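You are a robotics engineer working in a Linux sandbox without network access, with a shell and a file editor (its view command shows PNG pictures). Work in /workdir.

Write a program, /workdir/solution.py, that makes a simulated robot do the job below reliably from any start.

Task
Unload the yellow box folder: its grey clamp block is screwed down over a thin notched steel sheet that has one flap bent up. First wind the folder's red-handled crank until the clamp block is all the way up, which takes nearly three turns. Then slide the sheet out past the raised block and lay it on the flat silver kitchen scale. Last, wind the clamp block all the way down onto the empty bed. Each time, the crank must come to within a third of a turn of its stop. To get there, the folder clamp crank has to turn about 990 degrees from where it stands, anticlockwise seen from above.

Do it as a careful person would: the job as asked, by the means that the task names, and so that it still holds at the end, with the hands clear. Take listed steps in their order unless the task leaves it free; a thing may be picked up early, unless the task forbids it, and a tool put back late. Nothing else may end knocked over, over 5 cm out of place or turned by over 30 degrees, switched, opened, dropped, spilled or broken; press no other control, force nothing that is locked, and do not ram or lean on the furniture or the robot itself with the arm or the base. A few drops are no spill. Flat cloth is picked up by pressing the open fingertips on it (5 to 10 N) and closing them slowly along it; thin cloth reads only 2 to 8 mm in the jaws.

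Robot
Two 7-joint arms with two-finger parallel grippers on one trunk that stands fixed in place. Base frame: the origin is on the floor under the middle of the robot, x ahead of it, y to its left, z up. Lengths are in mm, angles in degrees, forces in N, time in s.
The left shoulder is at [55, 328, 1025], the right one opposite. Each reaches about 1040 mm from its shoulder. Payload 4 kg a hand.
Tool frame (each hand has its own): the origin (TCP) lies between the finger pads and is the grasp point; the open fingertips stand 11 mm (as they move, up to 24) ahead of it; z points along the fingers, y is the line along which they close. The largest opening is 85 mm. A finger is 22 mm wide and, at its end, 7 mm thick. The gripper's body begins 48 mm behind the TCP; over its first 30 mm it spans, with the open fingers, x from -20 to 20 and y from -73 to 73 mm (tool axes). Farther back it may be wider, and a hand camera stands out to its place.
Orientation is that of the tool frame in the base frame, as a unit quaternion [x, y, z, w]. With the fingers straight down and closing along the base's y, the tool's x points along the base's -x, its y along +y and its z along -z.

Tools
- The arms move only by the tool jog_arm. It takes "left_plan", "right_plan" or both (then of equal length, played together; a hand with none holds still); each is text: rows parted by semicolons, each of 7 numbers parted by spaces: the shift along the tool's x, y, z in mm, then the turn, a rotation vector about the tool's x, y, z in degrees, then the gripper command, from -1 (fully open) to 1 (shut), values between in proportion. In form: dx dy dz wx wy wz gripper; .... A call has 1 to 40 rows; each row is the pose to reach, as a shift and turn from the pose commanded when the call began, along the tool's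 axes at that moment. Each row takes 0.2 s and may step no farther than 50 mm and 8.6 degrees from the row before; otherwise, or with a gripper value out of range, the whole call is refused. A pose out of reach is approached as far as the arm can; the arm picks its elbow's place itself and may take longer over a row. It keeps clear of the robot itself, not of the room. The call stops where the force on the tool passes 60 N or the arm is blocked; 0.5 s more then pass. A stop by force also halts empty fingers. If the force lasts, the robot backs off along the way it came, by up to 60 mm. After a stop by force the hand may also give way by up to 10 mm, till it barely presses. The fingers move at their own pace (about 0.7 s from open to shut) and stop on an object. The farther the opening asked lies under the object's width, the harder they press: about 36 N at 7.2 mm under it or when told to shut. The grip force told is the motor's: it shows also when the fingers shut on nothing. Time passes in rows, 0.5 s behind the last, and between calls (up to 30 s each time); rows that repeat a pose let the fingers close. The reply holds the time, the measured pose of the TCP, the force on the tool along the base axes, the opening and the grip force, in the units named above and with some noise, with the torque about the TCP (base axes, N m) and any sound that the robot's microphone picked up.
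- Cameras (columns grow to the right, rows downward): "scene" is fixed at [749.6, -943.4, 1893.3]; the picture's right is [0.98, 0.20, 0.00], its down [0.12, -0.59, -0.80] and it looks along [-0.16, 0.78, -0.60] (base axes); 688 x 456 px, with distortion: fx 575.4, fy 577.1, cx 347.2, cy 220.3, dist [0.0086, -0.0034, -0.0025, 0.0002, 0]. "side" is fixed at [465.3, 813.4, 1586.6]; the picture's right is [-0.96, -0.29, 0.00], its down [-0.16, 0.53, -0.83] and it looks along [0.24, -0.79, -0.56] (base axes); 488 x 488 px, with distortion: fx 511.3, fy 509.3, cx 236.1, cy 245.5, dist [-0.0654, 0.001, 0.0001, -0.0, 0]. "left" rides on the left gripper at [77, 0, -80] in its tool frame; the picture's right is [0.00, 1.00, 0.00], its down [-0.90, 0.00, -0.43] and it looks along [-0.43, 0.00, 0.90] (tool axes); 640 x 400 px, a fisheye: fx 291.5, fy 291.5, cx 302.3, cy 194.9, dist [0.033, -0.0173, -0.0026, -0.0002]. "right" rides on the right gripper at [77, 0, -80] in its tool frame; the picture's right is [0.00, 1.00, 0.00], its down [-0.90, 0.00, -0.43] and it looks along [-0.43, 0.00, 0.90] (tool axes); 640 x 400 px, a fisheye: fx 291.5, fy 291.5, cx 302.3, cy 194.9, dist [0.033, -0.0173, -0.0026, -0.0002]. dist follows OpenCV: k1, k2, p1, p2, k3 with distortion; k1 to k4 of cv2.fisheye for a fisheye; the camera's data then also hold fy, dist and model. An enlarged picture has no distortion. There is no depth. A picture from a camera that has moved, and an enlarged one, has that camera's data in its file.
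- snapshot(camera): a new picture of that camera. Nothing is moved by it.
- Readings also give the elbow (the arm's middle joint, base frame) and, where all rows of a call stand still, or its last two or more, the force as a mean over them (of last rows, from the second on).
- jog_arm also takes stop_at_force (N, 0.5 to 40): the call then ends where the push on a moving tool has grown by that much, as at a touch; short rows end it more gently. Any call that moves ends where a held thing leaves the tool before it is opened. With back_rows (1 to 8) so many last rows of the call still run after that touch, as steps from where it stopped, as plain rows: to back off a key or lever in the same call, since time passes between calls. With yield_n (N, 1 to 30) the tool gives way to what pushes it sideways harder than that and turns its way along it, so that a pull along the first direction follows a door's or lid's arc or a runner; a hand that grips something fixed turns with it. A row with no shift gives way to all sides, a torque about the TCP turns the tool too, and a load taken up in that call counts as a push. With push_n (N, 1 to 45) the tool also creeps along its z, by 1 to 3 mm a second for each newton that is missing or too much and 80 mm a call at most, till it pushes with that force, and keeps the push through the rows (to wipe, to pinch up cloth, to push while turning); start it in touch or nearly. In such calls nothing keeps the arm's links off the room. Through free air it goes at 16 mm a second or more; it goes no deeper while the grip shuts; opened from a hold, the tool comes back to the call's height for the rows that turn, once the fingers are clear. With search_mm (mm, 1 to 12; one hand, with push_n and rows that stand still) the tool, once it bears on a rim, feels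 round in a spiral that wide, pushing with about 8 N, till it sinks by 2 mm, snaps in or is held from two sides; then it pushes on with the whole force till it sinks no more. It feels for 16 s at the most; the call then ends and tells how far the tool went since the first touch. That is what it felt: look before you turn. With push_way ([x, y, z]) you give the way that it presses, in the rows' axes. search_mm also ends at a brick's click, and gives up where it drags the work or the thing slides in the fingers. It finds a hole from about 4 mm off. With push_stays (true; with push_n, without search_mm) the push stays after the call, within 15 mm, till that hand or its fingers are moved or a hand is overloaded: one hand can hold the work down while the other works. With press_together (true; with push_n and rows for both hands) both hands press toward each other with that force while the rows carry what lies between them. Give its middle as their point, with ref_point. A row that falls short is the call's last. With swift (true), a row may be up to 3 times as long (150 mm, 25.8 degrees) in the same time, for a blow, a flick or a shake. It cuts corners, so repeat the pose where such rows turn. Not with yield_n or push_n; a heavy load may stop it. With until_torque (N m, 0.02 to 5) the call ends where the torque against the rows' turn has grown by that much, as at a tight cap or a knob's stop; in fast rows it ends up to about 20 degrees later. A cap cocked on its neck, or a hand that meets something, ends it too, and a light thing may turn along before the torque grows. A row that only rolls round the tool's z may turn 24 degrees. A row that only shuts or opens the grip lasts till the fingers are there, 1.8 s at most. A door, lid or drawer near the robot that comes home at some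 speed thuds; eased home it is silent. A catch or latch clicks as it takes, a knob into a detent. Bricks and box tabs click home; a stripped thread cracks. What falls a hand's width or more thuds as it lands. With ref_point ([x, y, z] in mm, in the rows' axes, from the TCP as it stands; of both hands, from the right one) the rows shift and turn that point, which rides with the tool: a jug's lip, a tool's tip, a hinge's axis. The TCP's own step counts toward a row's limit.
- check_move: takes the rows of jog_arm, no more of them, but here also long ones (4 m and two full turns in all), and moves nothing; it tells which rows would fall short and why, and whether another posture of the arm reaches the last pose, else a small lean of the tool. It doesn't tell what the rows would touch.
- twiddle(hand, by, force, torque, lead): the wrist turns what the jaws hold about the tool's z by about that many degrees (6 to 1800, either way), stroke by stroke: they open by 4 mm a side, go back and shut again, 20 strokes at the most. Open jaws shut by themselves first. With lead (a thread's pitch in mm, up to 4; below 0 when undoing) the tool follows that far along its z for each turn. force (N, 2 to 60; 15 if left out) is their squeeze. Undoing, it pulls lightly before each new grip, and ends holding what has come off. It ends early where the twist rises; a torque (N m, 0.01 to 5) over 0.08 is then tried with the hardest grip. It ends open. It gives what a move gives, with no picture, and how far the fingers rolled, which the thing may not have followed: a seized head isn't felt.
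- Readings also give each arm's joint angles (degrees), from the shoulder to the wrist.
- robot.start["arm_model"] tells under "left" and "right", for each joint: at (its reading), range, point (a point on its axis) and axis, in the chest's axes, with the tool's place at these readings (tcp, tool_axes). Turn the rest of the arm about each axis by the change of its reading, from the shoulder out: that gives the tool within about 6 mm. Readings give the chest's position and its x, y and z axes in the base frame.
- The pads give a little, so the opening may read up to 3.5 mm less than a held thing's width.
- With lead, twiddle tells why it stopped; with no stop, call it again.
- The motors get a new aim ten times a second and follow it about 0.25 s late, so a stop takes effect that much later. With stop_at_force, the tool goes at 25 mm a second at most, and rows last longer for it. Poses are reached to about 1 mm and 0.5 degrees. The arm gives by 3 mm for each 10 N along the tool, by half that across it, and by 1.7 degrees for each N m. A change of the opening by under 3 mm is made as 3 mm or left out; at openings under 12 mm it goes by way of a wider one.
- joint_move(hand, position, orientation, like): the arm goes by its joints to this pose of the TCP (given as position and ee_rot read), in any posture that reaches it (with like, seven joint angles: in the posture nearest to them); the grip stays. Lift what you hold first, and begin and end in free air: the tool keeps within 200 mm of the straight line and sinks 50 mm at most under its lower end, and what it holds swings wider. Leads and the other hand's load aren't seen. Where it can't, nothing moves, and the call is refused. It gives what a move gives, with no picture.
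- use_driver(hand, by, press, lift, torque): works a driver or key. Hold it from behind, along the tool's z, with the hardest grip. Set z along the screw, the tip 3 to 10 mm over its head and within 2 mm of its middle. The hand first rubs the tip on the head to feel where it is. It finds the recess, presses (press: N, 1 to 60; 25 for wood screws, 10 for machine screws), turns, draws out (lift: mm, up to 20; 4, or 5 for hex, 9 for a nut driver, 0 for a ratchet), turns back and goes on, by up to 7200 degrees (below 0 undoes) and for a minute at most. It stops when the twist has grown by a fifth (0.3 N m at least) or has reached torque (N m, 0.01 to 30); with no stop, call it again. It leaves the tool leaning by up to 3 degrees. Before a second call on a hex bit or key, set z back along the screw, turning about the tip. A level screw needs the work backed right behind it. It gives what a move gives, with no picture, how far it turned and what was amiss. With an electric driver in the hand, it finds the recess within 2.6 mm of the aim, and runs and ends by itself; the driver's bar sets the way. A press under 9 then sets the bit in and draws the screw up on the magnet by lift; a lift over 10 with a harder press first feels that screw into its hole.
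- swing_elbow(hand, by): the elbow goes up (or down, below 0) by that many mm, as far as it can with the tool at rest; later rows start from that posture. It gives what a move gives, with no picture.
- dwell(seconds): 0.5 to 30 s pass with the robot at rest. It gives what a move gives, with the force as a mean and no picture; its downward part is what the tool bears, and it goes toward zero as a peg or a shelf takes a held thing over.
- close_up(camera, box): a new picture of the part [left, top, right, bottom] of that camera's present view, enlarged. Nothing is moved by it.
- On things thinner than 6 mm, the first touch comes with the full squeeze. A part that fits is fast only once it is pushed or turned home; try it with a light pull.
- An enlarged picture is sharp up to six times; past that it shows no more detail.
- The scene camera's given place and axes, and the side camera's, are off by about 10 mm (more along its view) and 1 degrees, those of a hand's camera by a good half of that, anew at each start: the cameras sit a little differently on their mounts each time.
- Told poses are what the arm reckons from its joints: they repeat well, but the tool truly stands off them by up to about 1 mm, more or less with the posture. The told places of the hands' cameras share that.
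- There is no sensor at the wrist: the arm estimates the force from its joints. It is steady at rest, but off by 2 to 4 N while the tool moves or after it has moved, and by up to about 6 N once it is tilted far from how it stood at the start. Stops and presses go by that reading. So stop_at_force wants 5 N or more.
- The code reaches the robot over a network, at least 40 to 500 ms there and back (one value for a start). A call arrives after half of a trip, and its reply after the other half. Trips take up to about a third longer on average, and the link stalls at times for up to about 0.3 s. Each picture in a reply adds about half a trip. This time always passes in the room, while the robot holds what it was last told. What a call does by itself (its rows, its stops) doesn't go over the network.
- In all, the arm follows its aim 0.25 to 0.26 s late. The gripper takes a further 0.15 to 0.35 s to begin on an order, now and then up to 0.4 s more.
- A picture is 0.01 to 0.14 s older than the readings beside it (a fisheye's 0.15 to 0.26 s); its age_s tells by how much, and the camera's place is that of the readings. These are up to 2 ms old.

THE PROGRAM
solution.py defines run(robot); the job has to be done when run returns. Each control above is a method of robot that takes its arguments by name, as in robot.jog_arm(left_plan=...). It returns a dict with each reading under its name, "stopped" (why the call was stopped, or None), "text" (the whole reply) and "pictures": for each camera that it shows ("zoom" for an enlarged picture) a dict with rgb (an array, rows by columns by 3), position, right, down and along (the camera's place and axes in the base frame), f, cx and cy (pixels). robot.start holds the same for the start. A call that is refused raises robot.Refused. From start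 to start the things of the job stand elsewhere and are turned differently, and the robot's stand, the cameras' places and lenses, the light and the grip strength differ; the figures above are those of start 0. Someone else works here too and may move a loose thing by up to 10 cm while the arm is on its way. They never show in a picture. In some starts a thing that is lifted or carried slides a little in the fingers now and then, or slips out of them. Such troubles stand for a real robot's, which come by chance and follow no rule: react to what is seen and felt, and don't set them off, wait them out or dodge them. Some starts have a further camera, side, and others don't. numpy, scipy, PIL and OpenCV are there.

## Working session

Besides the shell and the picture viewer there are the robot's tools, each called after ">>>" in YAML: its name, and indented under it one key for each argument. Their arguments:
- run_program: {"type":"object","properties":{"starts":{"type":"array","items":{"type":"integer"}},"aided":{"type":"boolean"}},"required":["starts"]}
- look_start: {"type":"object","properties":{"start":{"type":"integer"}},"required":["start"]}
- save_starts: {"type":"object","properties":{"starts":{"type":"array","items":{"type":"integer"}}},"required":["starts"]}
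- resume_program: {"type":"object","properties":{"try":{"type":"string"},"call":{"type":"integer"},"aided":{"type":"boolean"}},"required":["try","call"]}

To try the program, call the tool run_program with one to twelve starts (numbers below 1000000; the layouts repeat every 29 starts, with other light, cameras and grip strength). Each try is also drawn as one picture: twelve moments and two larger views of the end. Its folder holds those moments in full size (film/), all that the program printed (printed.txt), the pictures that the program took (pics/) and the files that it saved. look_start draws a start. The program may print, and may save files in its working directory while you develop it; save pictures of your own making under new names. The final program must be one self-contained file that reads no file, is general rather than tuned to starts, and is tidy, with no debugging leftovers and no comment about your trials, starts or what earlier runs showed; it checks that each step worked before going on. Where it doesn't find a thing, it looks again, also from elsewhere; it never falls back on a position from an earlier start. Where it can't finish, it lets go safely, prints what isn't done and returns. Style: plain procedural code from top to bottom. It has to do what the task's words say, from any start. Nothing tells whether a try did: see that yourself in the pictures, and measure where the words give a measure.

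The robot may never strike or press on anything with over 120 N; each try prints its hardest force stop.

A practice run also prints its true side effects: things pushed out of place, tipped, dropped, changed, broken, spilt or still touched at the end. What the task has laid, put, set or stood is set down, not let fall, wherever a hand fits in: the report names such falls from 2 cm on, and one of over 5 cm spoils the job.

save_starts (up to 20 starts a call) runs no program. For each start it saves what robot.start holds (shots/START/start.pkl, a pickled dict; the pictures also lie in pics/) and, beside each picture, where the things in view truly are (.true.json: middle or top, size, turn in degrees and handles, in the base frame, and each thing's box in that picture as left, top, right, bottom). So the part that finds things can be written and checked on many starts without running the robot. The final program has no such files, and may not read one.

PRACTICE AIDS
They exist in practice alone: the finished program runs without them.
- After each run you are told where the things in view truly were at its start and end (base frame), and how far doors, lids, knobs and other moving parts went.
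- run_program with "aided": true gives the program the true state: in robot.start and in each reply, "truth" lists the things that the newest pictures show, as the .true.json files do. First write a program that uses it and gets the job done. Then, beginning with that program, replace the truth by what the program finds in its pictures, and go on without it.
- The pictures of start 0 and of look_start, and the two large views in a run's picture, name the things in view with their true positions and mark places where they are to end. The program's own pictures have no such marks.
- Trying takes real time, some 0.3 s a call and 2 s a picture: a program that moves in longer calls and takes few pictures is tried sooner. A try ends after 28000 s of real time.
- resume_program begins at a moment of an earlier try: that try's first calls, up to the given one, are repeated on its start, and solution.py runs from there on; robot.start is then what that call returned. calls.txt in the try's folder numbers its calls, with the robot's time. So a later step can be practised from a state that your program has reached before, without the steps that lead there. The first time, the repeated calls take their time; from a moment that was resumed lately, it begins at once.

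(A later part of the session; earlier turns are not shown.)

```bash
cd /workdir && cat dev/p2.py
```

```text
def spot_handle(view, folder, near):
    """The crank's angle, within half a turn of near. None if the handle isn't seen on its circle."""
    eye = view['pose'][0]
    for way in red_rays(view):
        spot = place(inverse(folder), eye + way * (handle_point(folder, near)[2] - eye[2]) / way[2])
        if abs(np.hypot(spot[0], spot[1]) - CRANK_RADIUS) < 15:
            return near + wrap(heading(spot) - near)
    return None


def spot_scale(view, centre, reach, yaws):
    """The scale's pose within reach of centre, or None."""
    fits = [fit([view], SCALE, 'steel', guess, LEVEL_SLACK, reaches=(6, 4, 2))
            for guess in scan(view, SCALE, centre, reach, yaws)]
    fits = [(pose, share) for pose, share, _ in fits if len(silhouette(view, SCALE, pose)[0]) > 0.3 * len(SCALE)]
    pose, share = max(fits, key=lambda entry: entry[1], default=(None, 0))
    return pose if share > 0.8 else None


def button_end(view, scale):
    """The scale's pose, turned about if need be so that its dark button lies at SCALE_BUTTON."""
    poses = [scale, chain(scale, (np.zeros(3), turn(Z * 180)))]
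    patch = SCALE_BUTTON + np.array([(x, y, 0) for x in range(-9, 10, 3) for y in range(-9, 10, 3)])
    return min(poses, key=lambda pose: sample(view['light'], project(view, place(pose, patch))[None]).mean())


def hide_sheet(view, sheet):
    """Mark what lies behind the held sheet as not to be seen."""
    for x, y in itertools.product(range(-104, 104, 26), range(-140, 91, 24)):
        if y > -100 or -60 < x < 50:
            hide(view, place(sheet, [(x + dx, min(y + dy, 91), 0) for dx in (0, 26) for dy in (0, 24)]))


# ---------------------------------------------------------------- moving
# The dict "arm" holds the robot, its latest reading and the correction of the camera's mount.
# While the sheet is held, "hold" is its pose in the tool frame and "trail" lists the poses it has passed.

def aim(tilt, yaw, roll=0):
    """Tool orientation: fingers raised from straight down by tilt, pointing toward yaw, camera on top."""
    return turn(Z * yaw) @ turn(Y * -tilt) @ np.diag([1, -1, -1]) @ turn(Z * roll)


def tool_pose(arm):
    reading = arm['reading']
    return np.array(reading['left_position'], float), Rotation.from_quat(reading['left_ee_rot']).as_matrix()


def backed_off(pose, distance):
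    return shifted(pose, -distance * pose[1][:, 2])


def play(arm, start, poses, grip, **options):
    """Run through poses from the commanded pose start. Returns why the call stopped, or None."""
    rows = [chain(inverse(start), pose) for pose in poses]
    plan = ';'.join(' '.join(f'{value:.3f}' for value in (*shift, *turn_of(rotation), grip)) for shift, rotation in rows)
    arm['reading'] = arm['robot'].jog_arm(left_plan=plan, **options)
    return arm['reading']['stopped']


def glide(arm, target, grip, step=30, **options):
    """Go straight toward a pose and come to rest. Returns why the call stopped, or None."""
    start = tool_pose(arm)
    shift, rotation = chain(inverse(start), target)
    change = np.concatenate([shift, turn_of(rotation)])
    count = int(min(39, 1 + max(np.linalg.norm(shift) / step, np.linalg.norm(change[3:]) * 4 / step)))
    return play(arm, start, [nudge(start, change * k / count) for k in range(1, count + 1)] + [target], grip, **options)


def arrived(arm, target):
    shift, rotation = chain(inverse(tool_pose(arm)), target)
    return np.linalg.norm(shift) < 6 and np.linalg.norm(turn_of(rotation)) < 3


def keep_elbow_out(arm):
    """Swing the elbow down again if it has crept up."""
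    too_high = arm['reading']['left_elbow'][2] - ELBOW_HEIGHT
    if too_high > 30:
        arm['reading'] = arm['robot'].swing_elbow(hand='left', by=-too_high)


def move(arm, target, grip=OPEN, step=30):
    """Go straight to a pose through free air."""
    stopped = glide(arm, target, grip, step)
    if stopped or not arrived(arm, target):
        raise RuntimeError(f'the hand did not get to {np.round(target[0])} ({stopped or "out of reach"})')
    keep_elbow_out(arm)


def move_by_joints(arm, target):
    """Go to a pose high in the air, with the joints as near to POSTURE as they can be."""
    arm['reading'] = arm['robot'].joint_move(hand='left', position=target[0].tolist(), like=POSTURE,
                                             orientation=Rotation.from_matrix(target[1]).as_quat().tolist())
    if not arrived(arm, target):
        raise RuntimeError(f'the hand did not get to {np.round(target[0])}')


def take_posture(arm):
    """Take up the working posture. The hand has to be high in the air."""
    move_by_joints(arm, (READY, aim(55, 0)))
    keep_elbow_out(arm)


def snap(arm):
    picture = arm['robot'].snapshot(camera='left')['pictures']['left']
    return make_view(picture, tool_pose(arm), arm['reading']['left_grip_width'], arm['mount'])


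def look(arm, frame, position, tilt, yaw, roll=0):
    """Take a picture from a tool pose given in a frame, or from as near to it as the arm reaches."""
    stopped = glide(arm, chain(frame, (position, aim(tilt, yaw, roll))), OPEN)
    if stopped:
        raise RuntimeError(f'the hand met something ({stopped})')
    return snap(arm)


def rise_over(arm, folder):
    """Go high over the folder's front, clear of everything, and renew the posture if it has drifted."""
    home = chain(folder, ([-200, 0, 380], aim(55, 0)))
    glide(arm, home, OPEN)
    joints = arm['reading']['left_joint angles']
    if tool_pose(arm)[0][2] > home[0][2] - 30 and (joints[1] < 15 or np.abs(joints).max() > 165):
        take_posture(arm)
    move(arm, home)


# ---------------------------------------------------------------- the folder and its crank

def find_folder(arm):
    """Find the folder, then measure its pose and the camera's mount from several sides."""
    base = (np.zeros(3), np.eye(3))
    move_by_joints(arm, (np.array([480.0, 330, 1320]), aim(68, -8)))
    views = [snap(arm)]
    for y, yaw in ((150, -8), (0, -20), (250, 15), (480, 15)):
        views = [views[-1], look(arm, base, [480, y, 1320], 68, yaw)]
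        folder = spot_folder(views)
        if folder is None:
            continue
        take_posture(arm)
        move(arm, chain(folder, ([-200, 0, 380], aim(55, 0))))
        views += [look(arm, folder, [-220, -60, 232], 72, 5, -35),
                  look(arm, folder, [-200, 170, 222], 70, -30),
                  look(arm, folder, [-160, 40, 302], 42, -8, 35)]
        folder, share, mount = fit(views, GANTRY, 'yellow', folder, FOLDER_SLACK, MOUNT_SLACK)
        if share > 0.55:
            arm['mount'] = mount
            return folder
    raise RuntimeError('the folder was not found')


def read_crank(arm, folder, near):
    """See where the crank stands, within half a turn of near."""
    rise_over(arm, folder)
    angle = spot_handle(snap(arm), folder, near)
    for y, yaw in ((90, -20), (-90, 10)):
        if angle is None:
            angle = spot_handle(look(arm, folder, [-200, y, 340], 62, yaw), folder, near)
    if angle is None:
        raise RuntimeError('the crank handle was not found')
    return angle


def crank_pose(folder, angle):
    """The tool pose that holds the handle. The tool keeps its heading, so the handle rolls on the pads."""
    yaw = heading(folder[0] - SHOULDER) / 2
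    forward, handle = turn(Z * yaw) @ X, handle_point(folder, angle)
    rolled = 12 * (handle - folder[0]) @ forward / CRANK_RADIUS
    return handle + forward * (rolled - 4) + 2 * Z, aim(55, yaw)


def holds_handle(arm):
    return 16 < arm['reading']['left_grip_width'] < 30


def crank_stroke(arm, folder, angle, stop):
    """Take the handle and wind toward the stop. Returns the angle reached and whether the stop was felt."""
    way = np.sign(stop - (UPPER_STOP + LOWER_STOP) / 2)
    move(arm, backed_off(crank_pose(folder, angle), 80), ROUND_HANDLE)
    stopped = glide(arm, crank_pose(folder, angle), ROUND_HANDLE, 15, stop_at_force=15)
    if not stopped:
        glide(arm, crank_pose(folder, angle), SHUT)
    last = False
    while not stopped and not last and holds_handle(arm):
        left = (stop - angle) * way
        last = left < 46
        sweep = way * (max(left, 0) + 20 if last else min(90, left - 45))
        angles = np.linspace(angle, angle + sweep, int(abs(sweep) / 9) + 2)
        poses = [crank_pose(folder, a) for a in angles]
        stopped = play(arm, poses[0], poses[1:], SHUT, **({'stop_at_force': 14} if last else {}))
        reached = angles[np.argmin([np.linalg.norm(pose[0] - tool_pose(arm)[0]) for pose in poses])]
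        angle = angles[-1]
        if stopped or abs(angle - reached) > 20:
            angle = reached
            break
    felt = last and bool(stopped) and holds_handle(arm)
    glide(arm, tool_pose(arm), ROUND_HANDLE)
    glide(arm, backed_off(tool_pose(arm), 90), ROUND_HANDLE)
    return angle, felt


def wind(arm, folder, angle, stop):
    """Wind the crank until its stop is both felt and seen. Returns the angle at which it stands."""
    angle = read_crank(arm, folder, angle)
    for _ in range(8):
        angle, felt = crank_stroke(arm, folder, angle, stop)
        angle = read_crank(arm, folder, angle)
        if felt and abs(angle - stop) < 20:
            return angle
    raise RuntimeError(f'the crank stands {abs(angle - stop):.0f} degrees from its stop')


# ---------------------------------------------------------------- the sheet and the scale

def find_scale(arm, folder):
    """Look for the scale on the bench, to either side of the folder."""
    top = folder[0][2] - BED_OVER_BENCH + SCALE_HEIGHT
    for y, yaw in ((-130, -45), (-250, -55), (-250, -20), (130, 40)):
        view = look(arm, folder, [-190, y, 260], 55, yaw)
        eye, way = view['pose'][0], ray(view, view['centre'] - [0, 60])
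        scale = spot_scale(view, eye + way * (top - eye[2]) / way[2], 300, range(-90, 90, 3))
        if scale is not None:
            return button_end(view, scale)
    raise RuntimeError('the scale was not found')


def follow_scale(view, scale):
    """The scale's pose if the view shows it where it was or a little way off, else None."""
    return spot_scale(view, scale[0], 130, yaw_of(scale) + np.arange(-45, 46, 3))


def find_seated_sheet(arm, folder, near):
    """The sheet's pose on the bed, from the part that sticks out in front of the block. None if it isn't there."""
    x, y, _ = place(inverse(folder), near[0])
    if x < -100 or abs(y) > 100:
        return None
    for position, yaw in (([-190, 20, 122], 0), ([-150, 170, 112], -25)):
        view = look(arm, folder, position, 50, yaw)
        sheet, share, _ = fit([view], SHEET_FRONT, 'steel', chain(folder, ([x, y, 0], np.eye(3))), LEVEL_SLACK)
        if share > 0.65:
            return sheet
    return None


def find_loose_sheet(arm, folder, near):
    """The sheet's pose where it was laid or has fallen, about the pose near."""
    frame = np.append(near[0][:2], folder[0][2]), turn(Z * yaw_of(near))
    views = [look(arm, frame, [-170, 30, 120], 50, 0)]
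    for position, yaw in (([-150, 130, 180], -20), ([-190, 20, 200], 0)):
        views.append(look(arm, frame, position, 50, yaw))
        guesses = [guess for depth in (0, 50, BED_OVER_BENCH - SCALE_HEIGHT, BED_OVER_BENCH)
                   for guess in scan(views[-1], SHEET_BASE, frame[0] - depth * Z, 180, range(0, 360, 3), count=2)]
        sheet, share, _ = max((fit(views, SHEET, 'steel', guess, LOOSE_SLACK) for guess in guesses),
                              key=lambda entry: entry[1])
        if share > 0.55:
            return sheet
    raise RuntimeError('the sheet was not found')


def find_sheet(arm, folder, near):
    return find_seated_sheet(arm, folder, near) or find_loose_sheet(arm, folder, near)


def place_on(scale):
    """The sheet's pose on the scale: as near to the middle as leaves the scale's button free."""
    rotation = turn(Z * max(heading(scale[0] - SHOULDER), -35))
    outline = SHEET_CORNERS[:, :2].astype(np.float32)
    shifts = sorted(itertools.product(range(-40, 41, 2), range(-40, 41, 2), [0]), key=np.linalg.norm)
    for shift in shifts:
        sheet = scale[0] + shift, rotation
        button = place(inverse(sheet), place(scale, SCALE_BUTTON))
        if cv2.pointPolygonTest(outline, button[:2].tolist(), True) < -15:
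            break
    return sheet


def lies_on(sheet, scale):
    """Whether the sheet lies flat about the middle of the scale."""
    shift, rotation = chain(inverse(scale), sheet)
    return np.hypot(shift[0], shift[1]) < 40 and abs(shift[2]) < 7 and rotation[2, 2] > np.cos(np.radians(4))


def grasp_for(sheet, goal):
    """The tool's pose on the flap, in the sheet's frame: tilted so that the arm reaches both the sheet and the goal."""
    def strain(tilt):
        grasp = PINCH_POINT, aim(tilt, 0)
        near = np.linalg.norm(backed_off(chain(sheet, grasp), WRIST_TO_TCP + 70)[0] - SHOULDER)
        far = np.linalg.norm(backed_off(chain(goal, grasp), WRIST_TO_TCP)[0] - SHOULDER)
        return max(0, 280 - near) + max(0, far - 690) + abs(tilt - 47) / 10

    return PINCH_POINT, aim(min(range(25, 63), key=strain), 0)


def fingers_apart(arm):
    """Whether there is something as thick as the sheet between the shut fingers."""
    return arm['reading']['left_grip_width'] > 0.5


def pinch(arm, folder, sheet, grasp):
    """Come down to the sheet and take it by its bent flap. Returns whether the fingers hold it."""
    target = chain(sheet, grasp)
    before = backed_off(target, 70)
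    move(arm, shifted(before, max(0, folder[0][2] + 70 - before[0][2]) * Z), ROUND_FLAP)
    if any(glide(arm, pose, ROUND_FLAP, 10, stop_at_force=10) for pose in (before, target)):
        return False
    glide(arm, target, SHUT)
    if fingers_apart(arm):
        arm['hold'], arm['trail'] = inverse(grasp), []
    return fingers_apart(arm)


def see_held_sheet(arm):
    """Measure how the sheet sits in the fingers now. Returns the view and whether it shows the sheet there."""
    view, tool = snap(arm), tool_pose(arm)
    sheet, share, _ = fit([view], SHEET_BASE, 'steel', chain(tool, arm['hold']), HELD_SLACK,
                          reaches=(25, 15, 8, 5, 3, 2))
    if share > 0.5:
        arm['hold'] = chain(inverse(tool), sheet)
    hide_sheet(view, chain(tool, arm['hold']))
    return view, share > 0.5


def carry(arm, sheet, step=15, **options):
    """Bring the held sheet to a pose. Returns whether it is still held."""
    target = chain(sheet, inverse(arm['hold']))
    stopped = glide(arm, target, SHUT, step, **options) or ''
    if 'left the tool' in stopped or not (fingers_apart(arm) or see_held_sheet(arm)[1]):
        return False
    if stopped or not arrived(arm, target):
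        raise RuntimeError(f'the sheet did not get to {np.round(sheet[0])} ({stopped or "out of reach"})')
    arm['trail'].append(sheet)
    keep_elbow_out(arm)
    return True


def release(arm):
    """Open the fingers a little and draw them up off the flap."""
    tool = tool_pose(arm)
    glide(arm, tool, 0.5)
    arm['hold'] = None
    move(arm, shifted(backed_off(tool, 20), 45 * Z), 0.5, 15)


def bring_out(arm, folder, sheet, scale):
    """Slide the held sheet out to the front and carry it past the folder. Returns whether it is still held."""
    x, y, _ = place(inverse(folder), sheet[0])
    side = np.sign(place(inverse(folder), scale[0])[1])
    if not carry(arm, shifted(sheet, folder[1] @ [0, 2, 3])):
        return False
    if y * side > 310:
        return carry(arm, shifted(sheet, 80 * Z), 8, stop_at_force=20)
    if not (carry(arm, shifted(sheet, folder[1] @ [min(0, -182 - x), 2, 3]), 8, stop_at_force=20)
            and carry(arm, chain(folder, ([-182, y, 50], np.eye(3))), 8, stop_at_force=20)):
        return False
    see_held_sheet(arm)
    return carry(arm, chain(folder, ([-182, 310 * side, 50], np.eye(3))))


def lay_down(arm, scale):
    """Look for the scale once more, and lower the held sheet onto it. Returns the scale's pose."""
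    goal = place_on(scale)
    if not carry(arm, shifted(goal, goal[1] @ [-130, 0, 120])):
        return scale
    for offset in ([-130, 0, 50], [-130, 0, 130], [-130, -70, 130]):
        if not carry(arm, shifted(goal, goal[1] @ offset)):
            return scale
        seen = follow_scale(see_held_sheet(arm)[0], scale)
        if seen is not None:
            break
    else:
        raise RuntimeError('the scale is no longer seen')
    goal = place_on(seen)
    if carry(arm, shifted(goal, 50 * Z)) and carry(arm, shifted(goal, 20 * Z)):
        see_held_sheet(arm)
        target = chain(shifted(goal, Z), inverse(arm['hold']))
        if glide(arm, target, SHUT, 3, stop_at_force=6):
            glide(arm, shifted(tool_pose(arm), 2 * Z), SHUT)
        elif not arrived(arm, target):
            raise RuntimeError('the sheet did not get down to the scale')
    return seen


def unload(arm, folder):
    """Take the sheet from the bed to the scale, and take it up again if it doesn't end there."""
    scale = find_scale(arm, folder)
    sheet = find_sheet(arm, folder, chain(folder, (SHEET_SEAT, np.eye(3))))
    for _ in range(4):
        if pinch(arm, folder, sheet, grasp_for(sheet, place_on(scale))):
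            if bring_out(arm, folder, sheet, scale):
                scale = lay_down(arm, scale)
            sheet = chain(tool_pose(arm), arm['hold'])
        release(arm)
        sheet = find_sheet(arm, folder, sheet)
        view = snap(arm)
        hide_sheet(view, sheet)
        scale = follow_scale(view, scale) or scale
        if lies_on(sheet, scale):
            return
    raise RuntimeError('the sheet does not lie on the scale')


def let_go(arm):
    """Put the sheet, if it is held, back the way it came. Then open the fingers and draw them back."""
    if arm['hold'] is not None:
        see_held_sheet(arm)
        for sheet in arm['trail'][::-1]:
            if not carry(arm, sheet, 8, stop_at_force=15):
                break
    tool = tool_pose(arm)
    glide(arm, tool, ROUND_HANDLE)
    glide(arm, backed_off(tool, 90), ROUND_HANDLE, 15, stop_at_force=20)


def run(robot):
    arm = {'robot': robot, 'reading': robot.start, 'mount': np.zeros(6), 'hold': None, 'trail': []}
    to_do = ['wind the clamp block up', 'lay the sheet on the scale', 'wind the clamp block down']
    try:
        folder = find_folder(arm)
        angle = wind(arm, folder, 0, UPPER_STOP)
        to_do.pop(0)
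        unload(arm, folder)
        to_do.pop(0)
        wind(arm, folder, angle, LOWER_STOP)
        print('Done: the sheet lies on the scale and the clamp block is down on the empty bed.')
        return
    except (RuntimeError, robot.Refused) as trouble:
        print(f'Stopped, as {trouble}. Not done: {", ".join(to_do)}.')
    try:
        let_go(arm)
    except (RuntimeError, robot.Refused) as trouble:
        print(f'Could not let go safely, as {trouble}.')
```

```bash
cd /workdir && cat dev/hook.py
```

```text
# ======== dev harness
import pickle as _pk
_LOG=[]; _V=[]; _run=run
def _f(x):
    if isinstance(x,tuple) and len(x)==2 and isinstance(x[1],np.ndarray) and x[1].shape==(3,3): return 'P(%s %s)'%(np.round(x[0],1).tolist(),np.round(turn_of(x[1]),1).tolist())
    if isinstance(x,(tuple,list)): return '('+', '.join(_f(v) for v in x)+')'
    if isinstance(x,dict): return '{}'
    if isinstance(x,(float,np.floating,np.ndarray)): return str(np.round(x,2).tolist())
    return str(x)
def _wrap(n):
    f=globals()[n]
    def g(*a,**k):
        r=f(*a,**k); _LOG.append('## %s -> %s'%(n,_f(r))); return r
    globals()[n]=g
for _n in 'fit spot_folder find_folder spot_handle crank_stroke spot_scale find_scale find_seated_sheet find_loose_sheet lies_on pinch place_on follow_scale grasp_for'.split():
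    if _n in globals(): _wrap(_n)
_mv=make_view
def make_view(picture,tool,opening,mount):
    _V.append(dict(pic=picture,pose=tool,w=opening,mount=mount,truth=_P.truth)); _LOG.append('-- view %d'%(len(_V)-1)); return _mv(picture,tool,opening,mount)
class _P:
    truth=None; n=0; tamper=None
    def __init__(s,r): s.r=r; s.start=r.start; s.Refused=r.Refused
    def __getattr__(s,n):
        def g(**k):
            if _P.tamper: k=_P.tamper(s.r,n,k)
            r=getattr(s.r,n)(**k); _P.n+=1; _P.truth=r.get('truth'); t=''
            for x in _P.truth or []:
                if x['name']=='notched steel blank': t+=' sheet%s y%s t%s'%(x['centre'],x['yaw'],x['tilt'])
                if x['name']=='folder clamp crank': t+=' now%s'%x['now']
            if 'left_position' in r:
                extra=[l for l in r['text'].split('\n') if 'out of reach' in l or 'sound' in l or 'microphone' in l]
                _LOG.append('%d %s t%.0f p%s F%s w%s/%s q%s ey%.0f ez%.0f %s %s%s'%(_P.n,n[:5],r['time_s'],r['left_position'],r['left_ft_force'],r['left_grip_width'],r['left_grasp_force'],[round(v) for v in r['left_joint angles']],r['left_elbow'][1],r['left_elbow'][2],r['stopped'] or '',extra or '',t))
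            elif t: _LOG.append('%d %s%s'%(_P.n,n,t))
            return r
        return g
def run(robot):
    try: _run(_P(robot))
    finally:
        open('log.txt','w').write('\n'.join(_LOG)+'\n'); _pk.dump(_V,open('views.pkl','wb'))
```

```bash
cd /workdir && sed -n '/## find_scale/,$p' runs/018_start7/log.txt | cut -c1-260 | head -120
```

```text
## find_scale -> P([661.6, -130.8, 879.1] [0.0, 0.0, 0.2])
40 jog_a t86 p[491.4, 350.7, 1082.2] F[-0.4, -2.8, 1.1] w85.1/0.1 q[-69, 55, -128, 130, 89, 78, -79] ey654 ez1270   now1080.0 sheet[630.0, 330.0, 960.0] y90.0 t0
41 snapshot now1080.0 sheet[630.0, 330.0, 960.0] y90.0 t0
-- view 8
## fit -> (P([630.3, 330.4, 960.4] [0.0, 0.0, 0.1]), 0.95, [0.0, 0.0, 0.0, 0.0, 0.0, 0.0])
## find_seated_sheet -> P([630.3, 330.4, 960.4] [0.0, 0.0, 0.1])
## place_on -> P([639.6, -118.8, 879.1] [0.0, 0.0, -35.0])
## grasp_for -> P([-26.0, 90.0, 31.0] [165.1, 0.0, 71.8])
42 jog_a t88 p[552.8, 420.8, 1039.2] F[-2.0, 0.1, 1.9] w30.0/0.0 q[-70, 66, -117, 122, 96, 75, -63] ey693 ez1202   now1080.0 sheet[630.0, 330.0, 960.0] y90.0 t0
43 jog_a t89 p[553.1, 419.8, 1039.3] F[-2.3, 0.5, 1.6] w30.0/0.1 q[-70, 66, -117, 122, 96, 75, -64] ey692 ez1203   now1080.0 sheet[630.0, 330.0, 960.0] y90.0 t0
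44 jog_a t92 p[603.3, 420.3, 991.1] F[-0.7, -1.0, 0.5] w30.0/0.1 q[-64, 71, -108, 120, 106, 73, -65] ey692 ez1166   now1080.0 sheet[630.0, 330.0, 960.0] y90.0 t0
45 jog_a t94 p[604.7, 420.4, 991.2] F[0.1, -1.1, 0.0] w0.8/31.4 q[-64, 71, -108, 119, 106, 72, -64] ey691 ez1166   now1080.0 sheet[630.0, 330.0, 961.0] y90.0 t0
## pinch -> True
46 jog_a t95 p[604.3, 422.7, 994.9] F[-0.5, -0.6, -1.6] w0.8/31.0 q[-64, 71, -109, 119, 106, 73, -64] ey692 ez1165   now1080.0 sheet[630.0, 333.0, 963.0] y90.0 t0
47 jog_a t101 p[473.3, 421.5, 994.0] F[-1.0, -0.7, -1.5] w0.8/31.1 q[-78, 68, -121, 138, 97, 75, -72] ey713 ez1186   now1080.0 sheet[499.0, 332.0, 963.0] y90.0 t0
48 jog_a t104 p[474.1, 420.4, 1041.7] F[-1.7, -1.2, -1.8] w0.8/31.0 q[-79, 64, -127, 132, 89, 76, -67] ey703 ez1212   now1080.0 sheet[499.0, 331.0, 1010.0] y90.0 t0
49 snapshot now1080.0 sheet[499.0, 330.0, 1010.0] y90.0 t0
-- view 9
## fit -> (P([497.8, 330.3, 1010.2] [0.0, 0.5, -0.0]), 0.94, [0.0, 0.0, 0.0, 0.0, 0.0, 0.0])
50 jog_a t109 p[476.2, 109.9, 1041.9] F[0.1, -0.5, -1.3] w0.8/31.6 q[-14, 34, -91, 120, 86, 77, -112] ey396 ez1378   now1080.0 sheet[502.0, 20.0, 1010.0] y90.0 t0
51 swing t110 p[476.2, 110.2, 1041.8] F[0.0, -0.8, -1.2] w0.8/31.4 q[-14, 34, -92, 120, 86, 78, -112] ey396 ez1375   now1080.0 sheet[502.0, 20.0, 1010.0] y90.0 t0
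## place_on -> P([639.6, -118.8, 879.1] [0.0, 0.0, -35.0])
52 jog_a t113 p[565.9, 44.5, 1031.0] F[0.6, 1.2, -2.4] w0.8/31.3 q[-26, 54, -96, 112, 98, 56, -68] ey486 ez1280   now1080.0 sheet[536.0, -44.0, 1000.0] y55.0 t1
53 jog_a t115 p[564.2, 43.2, 959.0] F[-0.1, -0.7, -0.7] w1.1/31.4 q[-23, 60, -89, 118, 111, 56, -77] ey479 ez1241   now1080.0 sheet[532.0, -44.0, 917.0] y55.0 t4
54 snapshot now1080.0 sheet[532.0, -44.0, 917.0] y55.0 t4
-- view 10
## fit -> (P([530.8, -43.1, 916.9] [1.5, 3.7, -35.0]), 0.64, [0.0, 0.0, 0.0, 0.0, 0.0, 0.0])
## fit -> (P([660.5, -130.8, 879.6] [0.0, 0.0, 0.1]), 0.96, [0.0, 0.0, 0.0, 0.0, 0.0, 0.0])
## fit -> (P([648.7, -120.4, 879.2] [0.0, 0.0, -11.1]), 0.25, [0.0, 0.0, 0.0, 0.0, 0.0, 0.0])
## fit -> (P([661.8, -129.0, 879.2] [0.0, 0.0, 4.6]), 0.36, [0.0, 0.0, 0.0, 0.0, 0.0, 0.0])
## fit -> (P([685.5, -136.3, 879.0] [0.0, 0.0, 18.2]), 0.16, [0.0, 0.0, 0.0, 0.0, 0.0, 0.0])
## spot_scale -> P([660.5, -130.8, 879.6] [0.0, 0.0, 0.1])
## follow_scale -> P([660.5, -130.8, 879.6] [0.0, 0.0, 0.1])
## place_on -> P([638.5, -118.8, 879.6] [0.0, 0.0, -35.0])
55 jog_a t118 p[670.6, -31.5, 970.2] F[1.3, 0.0, -2.0] w1.1/31.4 q[-12, 65, -83, 96, 112, 51, -67] ey417 ez1207   now1080.0 sheet[641.0, -121.0, 931.0] y55.0 t0
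56 jog_a t119 p[669.3, -30.1, 939.3] F[0.0, 0.4, 0.1] w1.1/31.5 q[-11, 68, -82, 98, 117, 51, -70] ey417 ez1187   now1080.0 sheet[639.0, -119.0, 900.0] y55.0 t0
57 snapshot now1080.0 sheet[640.0, -119.0, 900.0] y55.0 t0
-- view 11
## fit -> (P([637.9, -117.9, 898.9] [0.1, 0.2, -35.1]), 0.93, [0.0, 0.0, 0.0, 0.0, 0.0, 0.0])
58 jog_a t122 p[669.7, -30.8, 920.6] F[0.3, 0.3, -1.2] w1.1/31.5 q[-11, 70, -80, 99, 121, 51, -73] ey415 ez1174   now1080.0 sheet[641.0, -120.0, 881.0] y55.0 t0
59 jog_a t123 p[669.9, -31.3, 921.3] F[0.2, 0.5, -0.3] w20.7/0.1 q[-11, 70, -80, 99, 121, 51, -73] ey415 ez1174   now1080.0 sheet[640.0, -120.0, 878.0] y55.0 t0
60 jog_a t125 p[656.7, -21.3, 978.0] F[1.9, 0.1, -0.6] w20.7/0.0 q[-13, 64, -85, 99, 112, 52, -69] ey427 ez1214   now1080.0 sheet[640.0, -120.0, 878.0] y55.0 t0
## find_seated_sheet -> None
61 jog_a t127 p[516.2, 2.1, 1080.7] F[0.4, 0.1, -0.4] w85.1/0.0 q[-20, 47, -101, 112, 95, 61, -74] ey449 ez1315   now1080.0 sheet[640.0, -120.0, 878.0] y55.0 t0
62 snapshot now1080.0 sheet[640.0, -120.0, 878.0] y55.0 t0
-- view 12
63 jog_a t129 p[590.6, 74.0, 1140.5] F[0.9, 1.0, -0.6] w85.1/0.1 q[-32, 64, -117, 92, 75, 65, -17] ey544 ez1213   now1080.0 sheet[640.0, -120.0, 878.0] y55.0 t0
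64 snapshot now1080.0 sheet[640.0, -120.0, 878.0] y55.0 t0
-- view 13
## fit -> (P([620.5, -123.9, 923.3] [-3.2, -15.0, 164.2]), 0.12, [0.0, 0.0, 0.0, 0.0, 0.0, 0.0])
## fit -> (P([651.8, -84.5, 932.9] [4.1, 3.2, -36.4]), 0.18, [0.0, 0.0, 0.0, 0.0, 0.0, 0.0])
## fit -> (P([654.5, -148.1, 903.6] [-2.2, 6.7, -126.5]), 0.25, [0.0, 0.0, 0.0, 0.0, 0.0, 0.0])
## fit -> (P([642.3, -119.3, 876.5] [-1.1, 0.1, -35.1]), 0.81, [0.0, 0.0, 0.0, 0.0, 0.0, 0.0])
## fit -> (P([642.4, -119.5, 876.0] [-1.3, -0.1, -35.1]), 0.79, [0.0, 0.0, 0.0, 0.0, 0.0, 0.0])
## fit -> (P([641.7, -120.2, 876.9] [-1.7, 1.4, 145.2]), 0.49, [0.0, 0.0, 0.0, 0.0, 0.0, 0.0])
## fit -> (P([642.4, -119.7, 875.7] [-1.3, -0.2, -35.1]), 0.79, [0.0, 0.0, 0.0, 0.0, 0.0, 0.0])
## fit -> (P([641.7, -120.2, 876.8] [-1.7, 1.4, 145.2]), 0.49, [0.0, 0.0, 0.0, 0.0, 0.0, 0.0])
## find_loose_sheet -> P([642.3, -119.3, 876.5] [-1.1, 0.1, -35.1])
65 snapshot now1080.0 sheet[640.0, -120.0, 878.0] y55.0 t0
-- view 14
## fit -> (P([660.2, -130.2, 879.6] [0.0, 0.0, 0.1]), 1.0, [0.0, 0.0, 0.0, 0.0, 0.0, 0.0])
## fit -> (P([643.0, -115.4, 879.6] [0.0, 0.0, -12.3]), 0.41, [0.0, 0.0, 0.0, 0.0, 0.0, 0.0])
## fit -> (P([684.5, -123.5, 879.6] [0.0, 0.0, -16.7]), 0.31, [0.0, 0.0, 0.0, 0.0, 0.0, 0.0])
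## fit -> (P([684.1, -137.4, 879.6] [0.0, 0.0, 16.3]), 0.31, [0.0, 0.0, 0.0, 0.0, 0.0, 0.0])
## spot_scale -> None
## follow_scale -> None
## lies_on -> True
66 jog_a t133 p[481.2, 330.9, 1340.7] F[-1.6, -1.6, 0.5] w85.1/0.1 q[-75, 37, -144, 90, 71, 87, -51] ey576 ez1363   now1080.0 sheet[640.0, -120.0, 878.0] y55.0 t0
67 jog_a t134 p[482.2, 329.3, 1340.9] F[-0.8, -1.6, 0.5] w85.1/0.1 q[-74, 37, -144, 90, 71, 88, -52] ey576 ez1362   now1080.0 sheet[640.0, -120.0, 878.0] y55.0 t0
68 snapshot now1080.0 sheet[640.0, -120.0, 878.0] y55.0 t0
-- view 15
## spot_handle -> 990.53
69 jog_a t136 p[612.5, 257.8, 1258.6] F[-0.5, -1.4, 0.4] w55.2/0.0 q[-51, 35, -111, 91, 79, 71, -61] ey521 ez1374   now1080.0 sheet[640.0, -120.0, 878.0] y55.0 t0
70 swing t138 p[612.5, 257.1, 1258.7] F[0.0, -2.0, 0.7] w55.2/0.1 q[-44, 43, -118, 91, 89, 83, -63] ey537 ez1337   now1080.0 sheet[640.0, -120.0, 878.0] y55.0 t0
71 jog_a t142 p[678.3, 258.5, 1212.9] F[-0.4, -0.5, 1.3] w55.2/0.1 q[-38, 48, -109, 89, 96, 78, -62] ey532 ez1309   now1080.0 sheet[640.0, -120.0, 878.0] y55.0 t0
72 jog_a t143 p[678.8, 256.9, 1214.0] F[-1.0, -1.5, 1.6] w23.2/39.2 q[-38, 48, -109, 89, 96, 78, -63] ey532 ez1309   now1080.0 sheet[640.0, -120.0, 878.0] y55.0 t0
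73 jog_a t146 p[591.7, 323.2, 1212.4] F[-2.2, -11.0, 1.2] w22.7/39.0 q[-57, 51, -125, 103, 90, 80, -62] ey608 ez1296   now995.8 sheet[640.0, -120.0, 878.0] y55.0 t0
74 jog_a t149 p[674.2, 402.8, 1210.0] F[-8.0, -3.4, -0.3] w23.2/38.5 q[-56, 58, -119, 91, 95, 76, -46] ey631 ez1253   now904.3 sheet[640.0, -120.0, 878.0] y55.0 t0
75 jog_a t152 p[765.7, 340.4, 1207.7] F[4.5, 8.1, 3.8] w23.2/37.5 q[-39, 57, -109, 76, 100, 74, -46] ey559 ez1257   now818.3 sheet[640.0, -120.0, 878.0] y55.0 t0
76 jog_a t155 p[682.5, 257.3, 1206.0] F[8.1, -2.7, 1.2] w23.2/39.3 q[-37, 52, -111, 90, 99, 80, -63] ey538 ez1291   now722.7 sheet[640.0, -120.0, 878.0] y55.0 t0
77 jog_a t158 p[591.1, 322.7, 1204.1] F[-2.2, -11.0, 0.8] w22.7/38.5 q[-55, 53, -126, 104, 93, 83, -63] ey612 ez1282   now636.1 sheet[640.0, -120.0, 878.0] y55.0 t0
78 jog_a t160 p[674.2, 402.6, 1201.8] F[-9.1, -1.2, 0.5] w23.2/38.6 q[-55, 60, -121, 92, 98, 79, -47] ey635 ez1237   now543.8 sheet[640.0, -120.0, 878.0] y55.0 t0
79 jog_a t163 p[765.2, 340.8, 1199.9] F[5.3, 7.5, 2.7] w23.2/37.2 q[-38, 60, -111, 77, 103, 76, -47] ey563 ez1243   now458.6 sheet[640.0, -120.0, 878.0] y55.0 t0
80 jog_a t166 p[682.4, 257.4, 1197.6] F[8.4, -2.9, 1.1] w23.2/38.4 q[-36, 54, -113, 92, 102, 83, -63] ey541 ez1275   now363.4 sheet[640.0, -120.0, 878.0] y55.0 t0
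81 jog_a t169 p[590.5, 322.9, 1195.7] F[-5.8, -10.3, 0.8] w22.7/39.2 q[-53, 56, -128, 106, 95, 87, -64] ey615 ez1264   now276.0 sheet[640.0, -120.0, 878.0] y55.0 t0
82 jog_a t172 p[674.2, 402.6, 1193.6] F[-8.9, -1.2, -0.2] w23.2/38.7 q[-53, 63, -123, 93, 100, 81, -48] ey638 ez1221   now184.4 sheet[640.0, -120.0, 878.0] y55.0 t0
83 jog_a t174 p[765.6, 340.3, 1191.7] F[4.9, 7.8, 2.3] w23.2/38.4 q[-37, 62, -114, 78, 106, 79, -47] ey566 ez1224   now98.2 sheet[640.0, -120.0, 878.0] y55.0 t0
84 jog_a t176 p[741.4, 281.2, 1190.3] F[7.3, 0.6, 2.3] w23.2/38.0 q[-33, 60, -112, 83, 107, 82, -56] ey539 ez1241   now48.0 sheet[640.0, -120.0, 878.0] y55.0 t0
85 jog_a t180 p[676.9, 256.9, 1189.8] F[1.7, -2.5, 0.4] w23.2/38.9 q[-35, 57, -115, 94, 104, 86, -65] ey543 ez1261 stopped in row 7 (left hand): the force on the tool changed by as much as was asked; the commanded pose now lies on the row's line, as far along 
86 jog_a t182 p[676.5, 257.7, 1189.7] F[-0.5, -0.7, 0.1] w55.7/0.1 q[-35, 56, -115, 93, 104, 87, -65] ey540 ez1264   now-0.0 sheet[640.0, -120.0, 878.0] y55.0 t0
87 jog_a t183 p[602.4, 257.4, 1241.4] F[-0.4, -1.0, -0.4] w55.7/0.1 q[-40, 49, -124, 96, 96, 92, -66] ey544 ez1303   now-0.0 sheet[640.0, -120.0, 878.0] y55.0 t0
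## crank_stroke -> (-93.75, True)
88 jog_a t185 p[481.9, 330.4, 1340.4] F[-0.3, -1.9, 0.6] w85.1/0.1 q[-64, 41, -146, 90, 79, 98, -55] ey584 ez1344   now-0.0 sheet[640.0, -120.0, 878.0] y55.0 t0
89 jog_a t186 p[481.3, 330.2, 1341.0] F[-0.5, -1.3, 0.6] w85.1/0.0 q[-64, 41, -146, 90, 78, 98, -54] ey582 ez1345   now-0.0 sheet[640.0, -120.0, 878.0] y55.0 t0
90 snapshot now-0.0 sheet[640.0, -120.0, 878.0] y55.0 t0
-- view 16
## spot_handle -> -88.55
```

```bash
cd /workdir && for d in runs/018_start*/; do echo $d; grep -E "## (find_scale|follow_scale|lies_on|find_loose_sheet)" $d/log.txt | cut -c1-160; done
```

```text
runs/018_start0/
## find_scale -> P([709.1, -131.2, 878.9] [0.0, 0.0, -0.1])
## follow_scale -> P([709.3, -132.7, 879.4] [0.0, 0.0, 0.5])
## find_loose_sheet -> P([692.2, -118.8, 876.1] [-1.1, 0.2, -34.8])
## follow_scale -> None
## lies_on -> True
runs/018_start1/
## find_scale -> P([660.2, -230.7, 878.1] [0.0, 0.0, 0.2])
## follow_scale -> P([660.4, -231.8, 878.5] [0.0, 0.0, 0.5])
## find_loose_sheet -> P([642.9, -216.6, 876.4] [-1.2, -0.1, -34.7])
## follow_scale -> None
## lies_on -> True
runs/018_start11/
## find_scale -> P([660.0, -180.2, 879.0] [0.0, 0.0, 0.3])
## follow_scale -> P([659.5, -181.3, 879.5] [0.0, 0.0, 0.6])
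## find_loose_sheet -> P([641.7, -165.6, 877.7] [-0.8, 0.2, -34.9])
## follow_scale -> None
## lies_on -> True
runs/018_start14/
## find_scale -> P([810.6, -179.9, 878.6] [0.0, 0.0, 0.3])
## follow_scale -> P([811.6, -184.8, 878.9] [0.0, 0.0, 0.3])
## find_loose_sheet -> P([796.4, -167.6, 876.3] [-1.4, 0.4, -34.7])
## follow_scale -> None
## lies_on -> True
runs/018_start3/
## find_scale -> P([810.2, -328.7, 879.1] [0.0, 0.0, 0.3])
## follow_scale -> P([811.0, -330.6, 879.6] [0.0, 0.0, 0.4])
## find_loose_sheet -> P([794.0, -316.5, 878.7] [-0.6, 0.4, -35.8])
## follow_scale -> None
## lies_on -> True
runs/018_start7/
## find_scale -> P([661.6, -130.8, 879.1] [0.0, 0.0, 0.2])
## follow_scale -> P([660.5, -130.8, 879.6] [0.0, 0.0, 0.1])
## find_loose_sheet -> P([642.3, -119.3, 876.5] [-1.1, 0.1, -35.1])
## follow_scale -> None
## lies_on -> True
```

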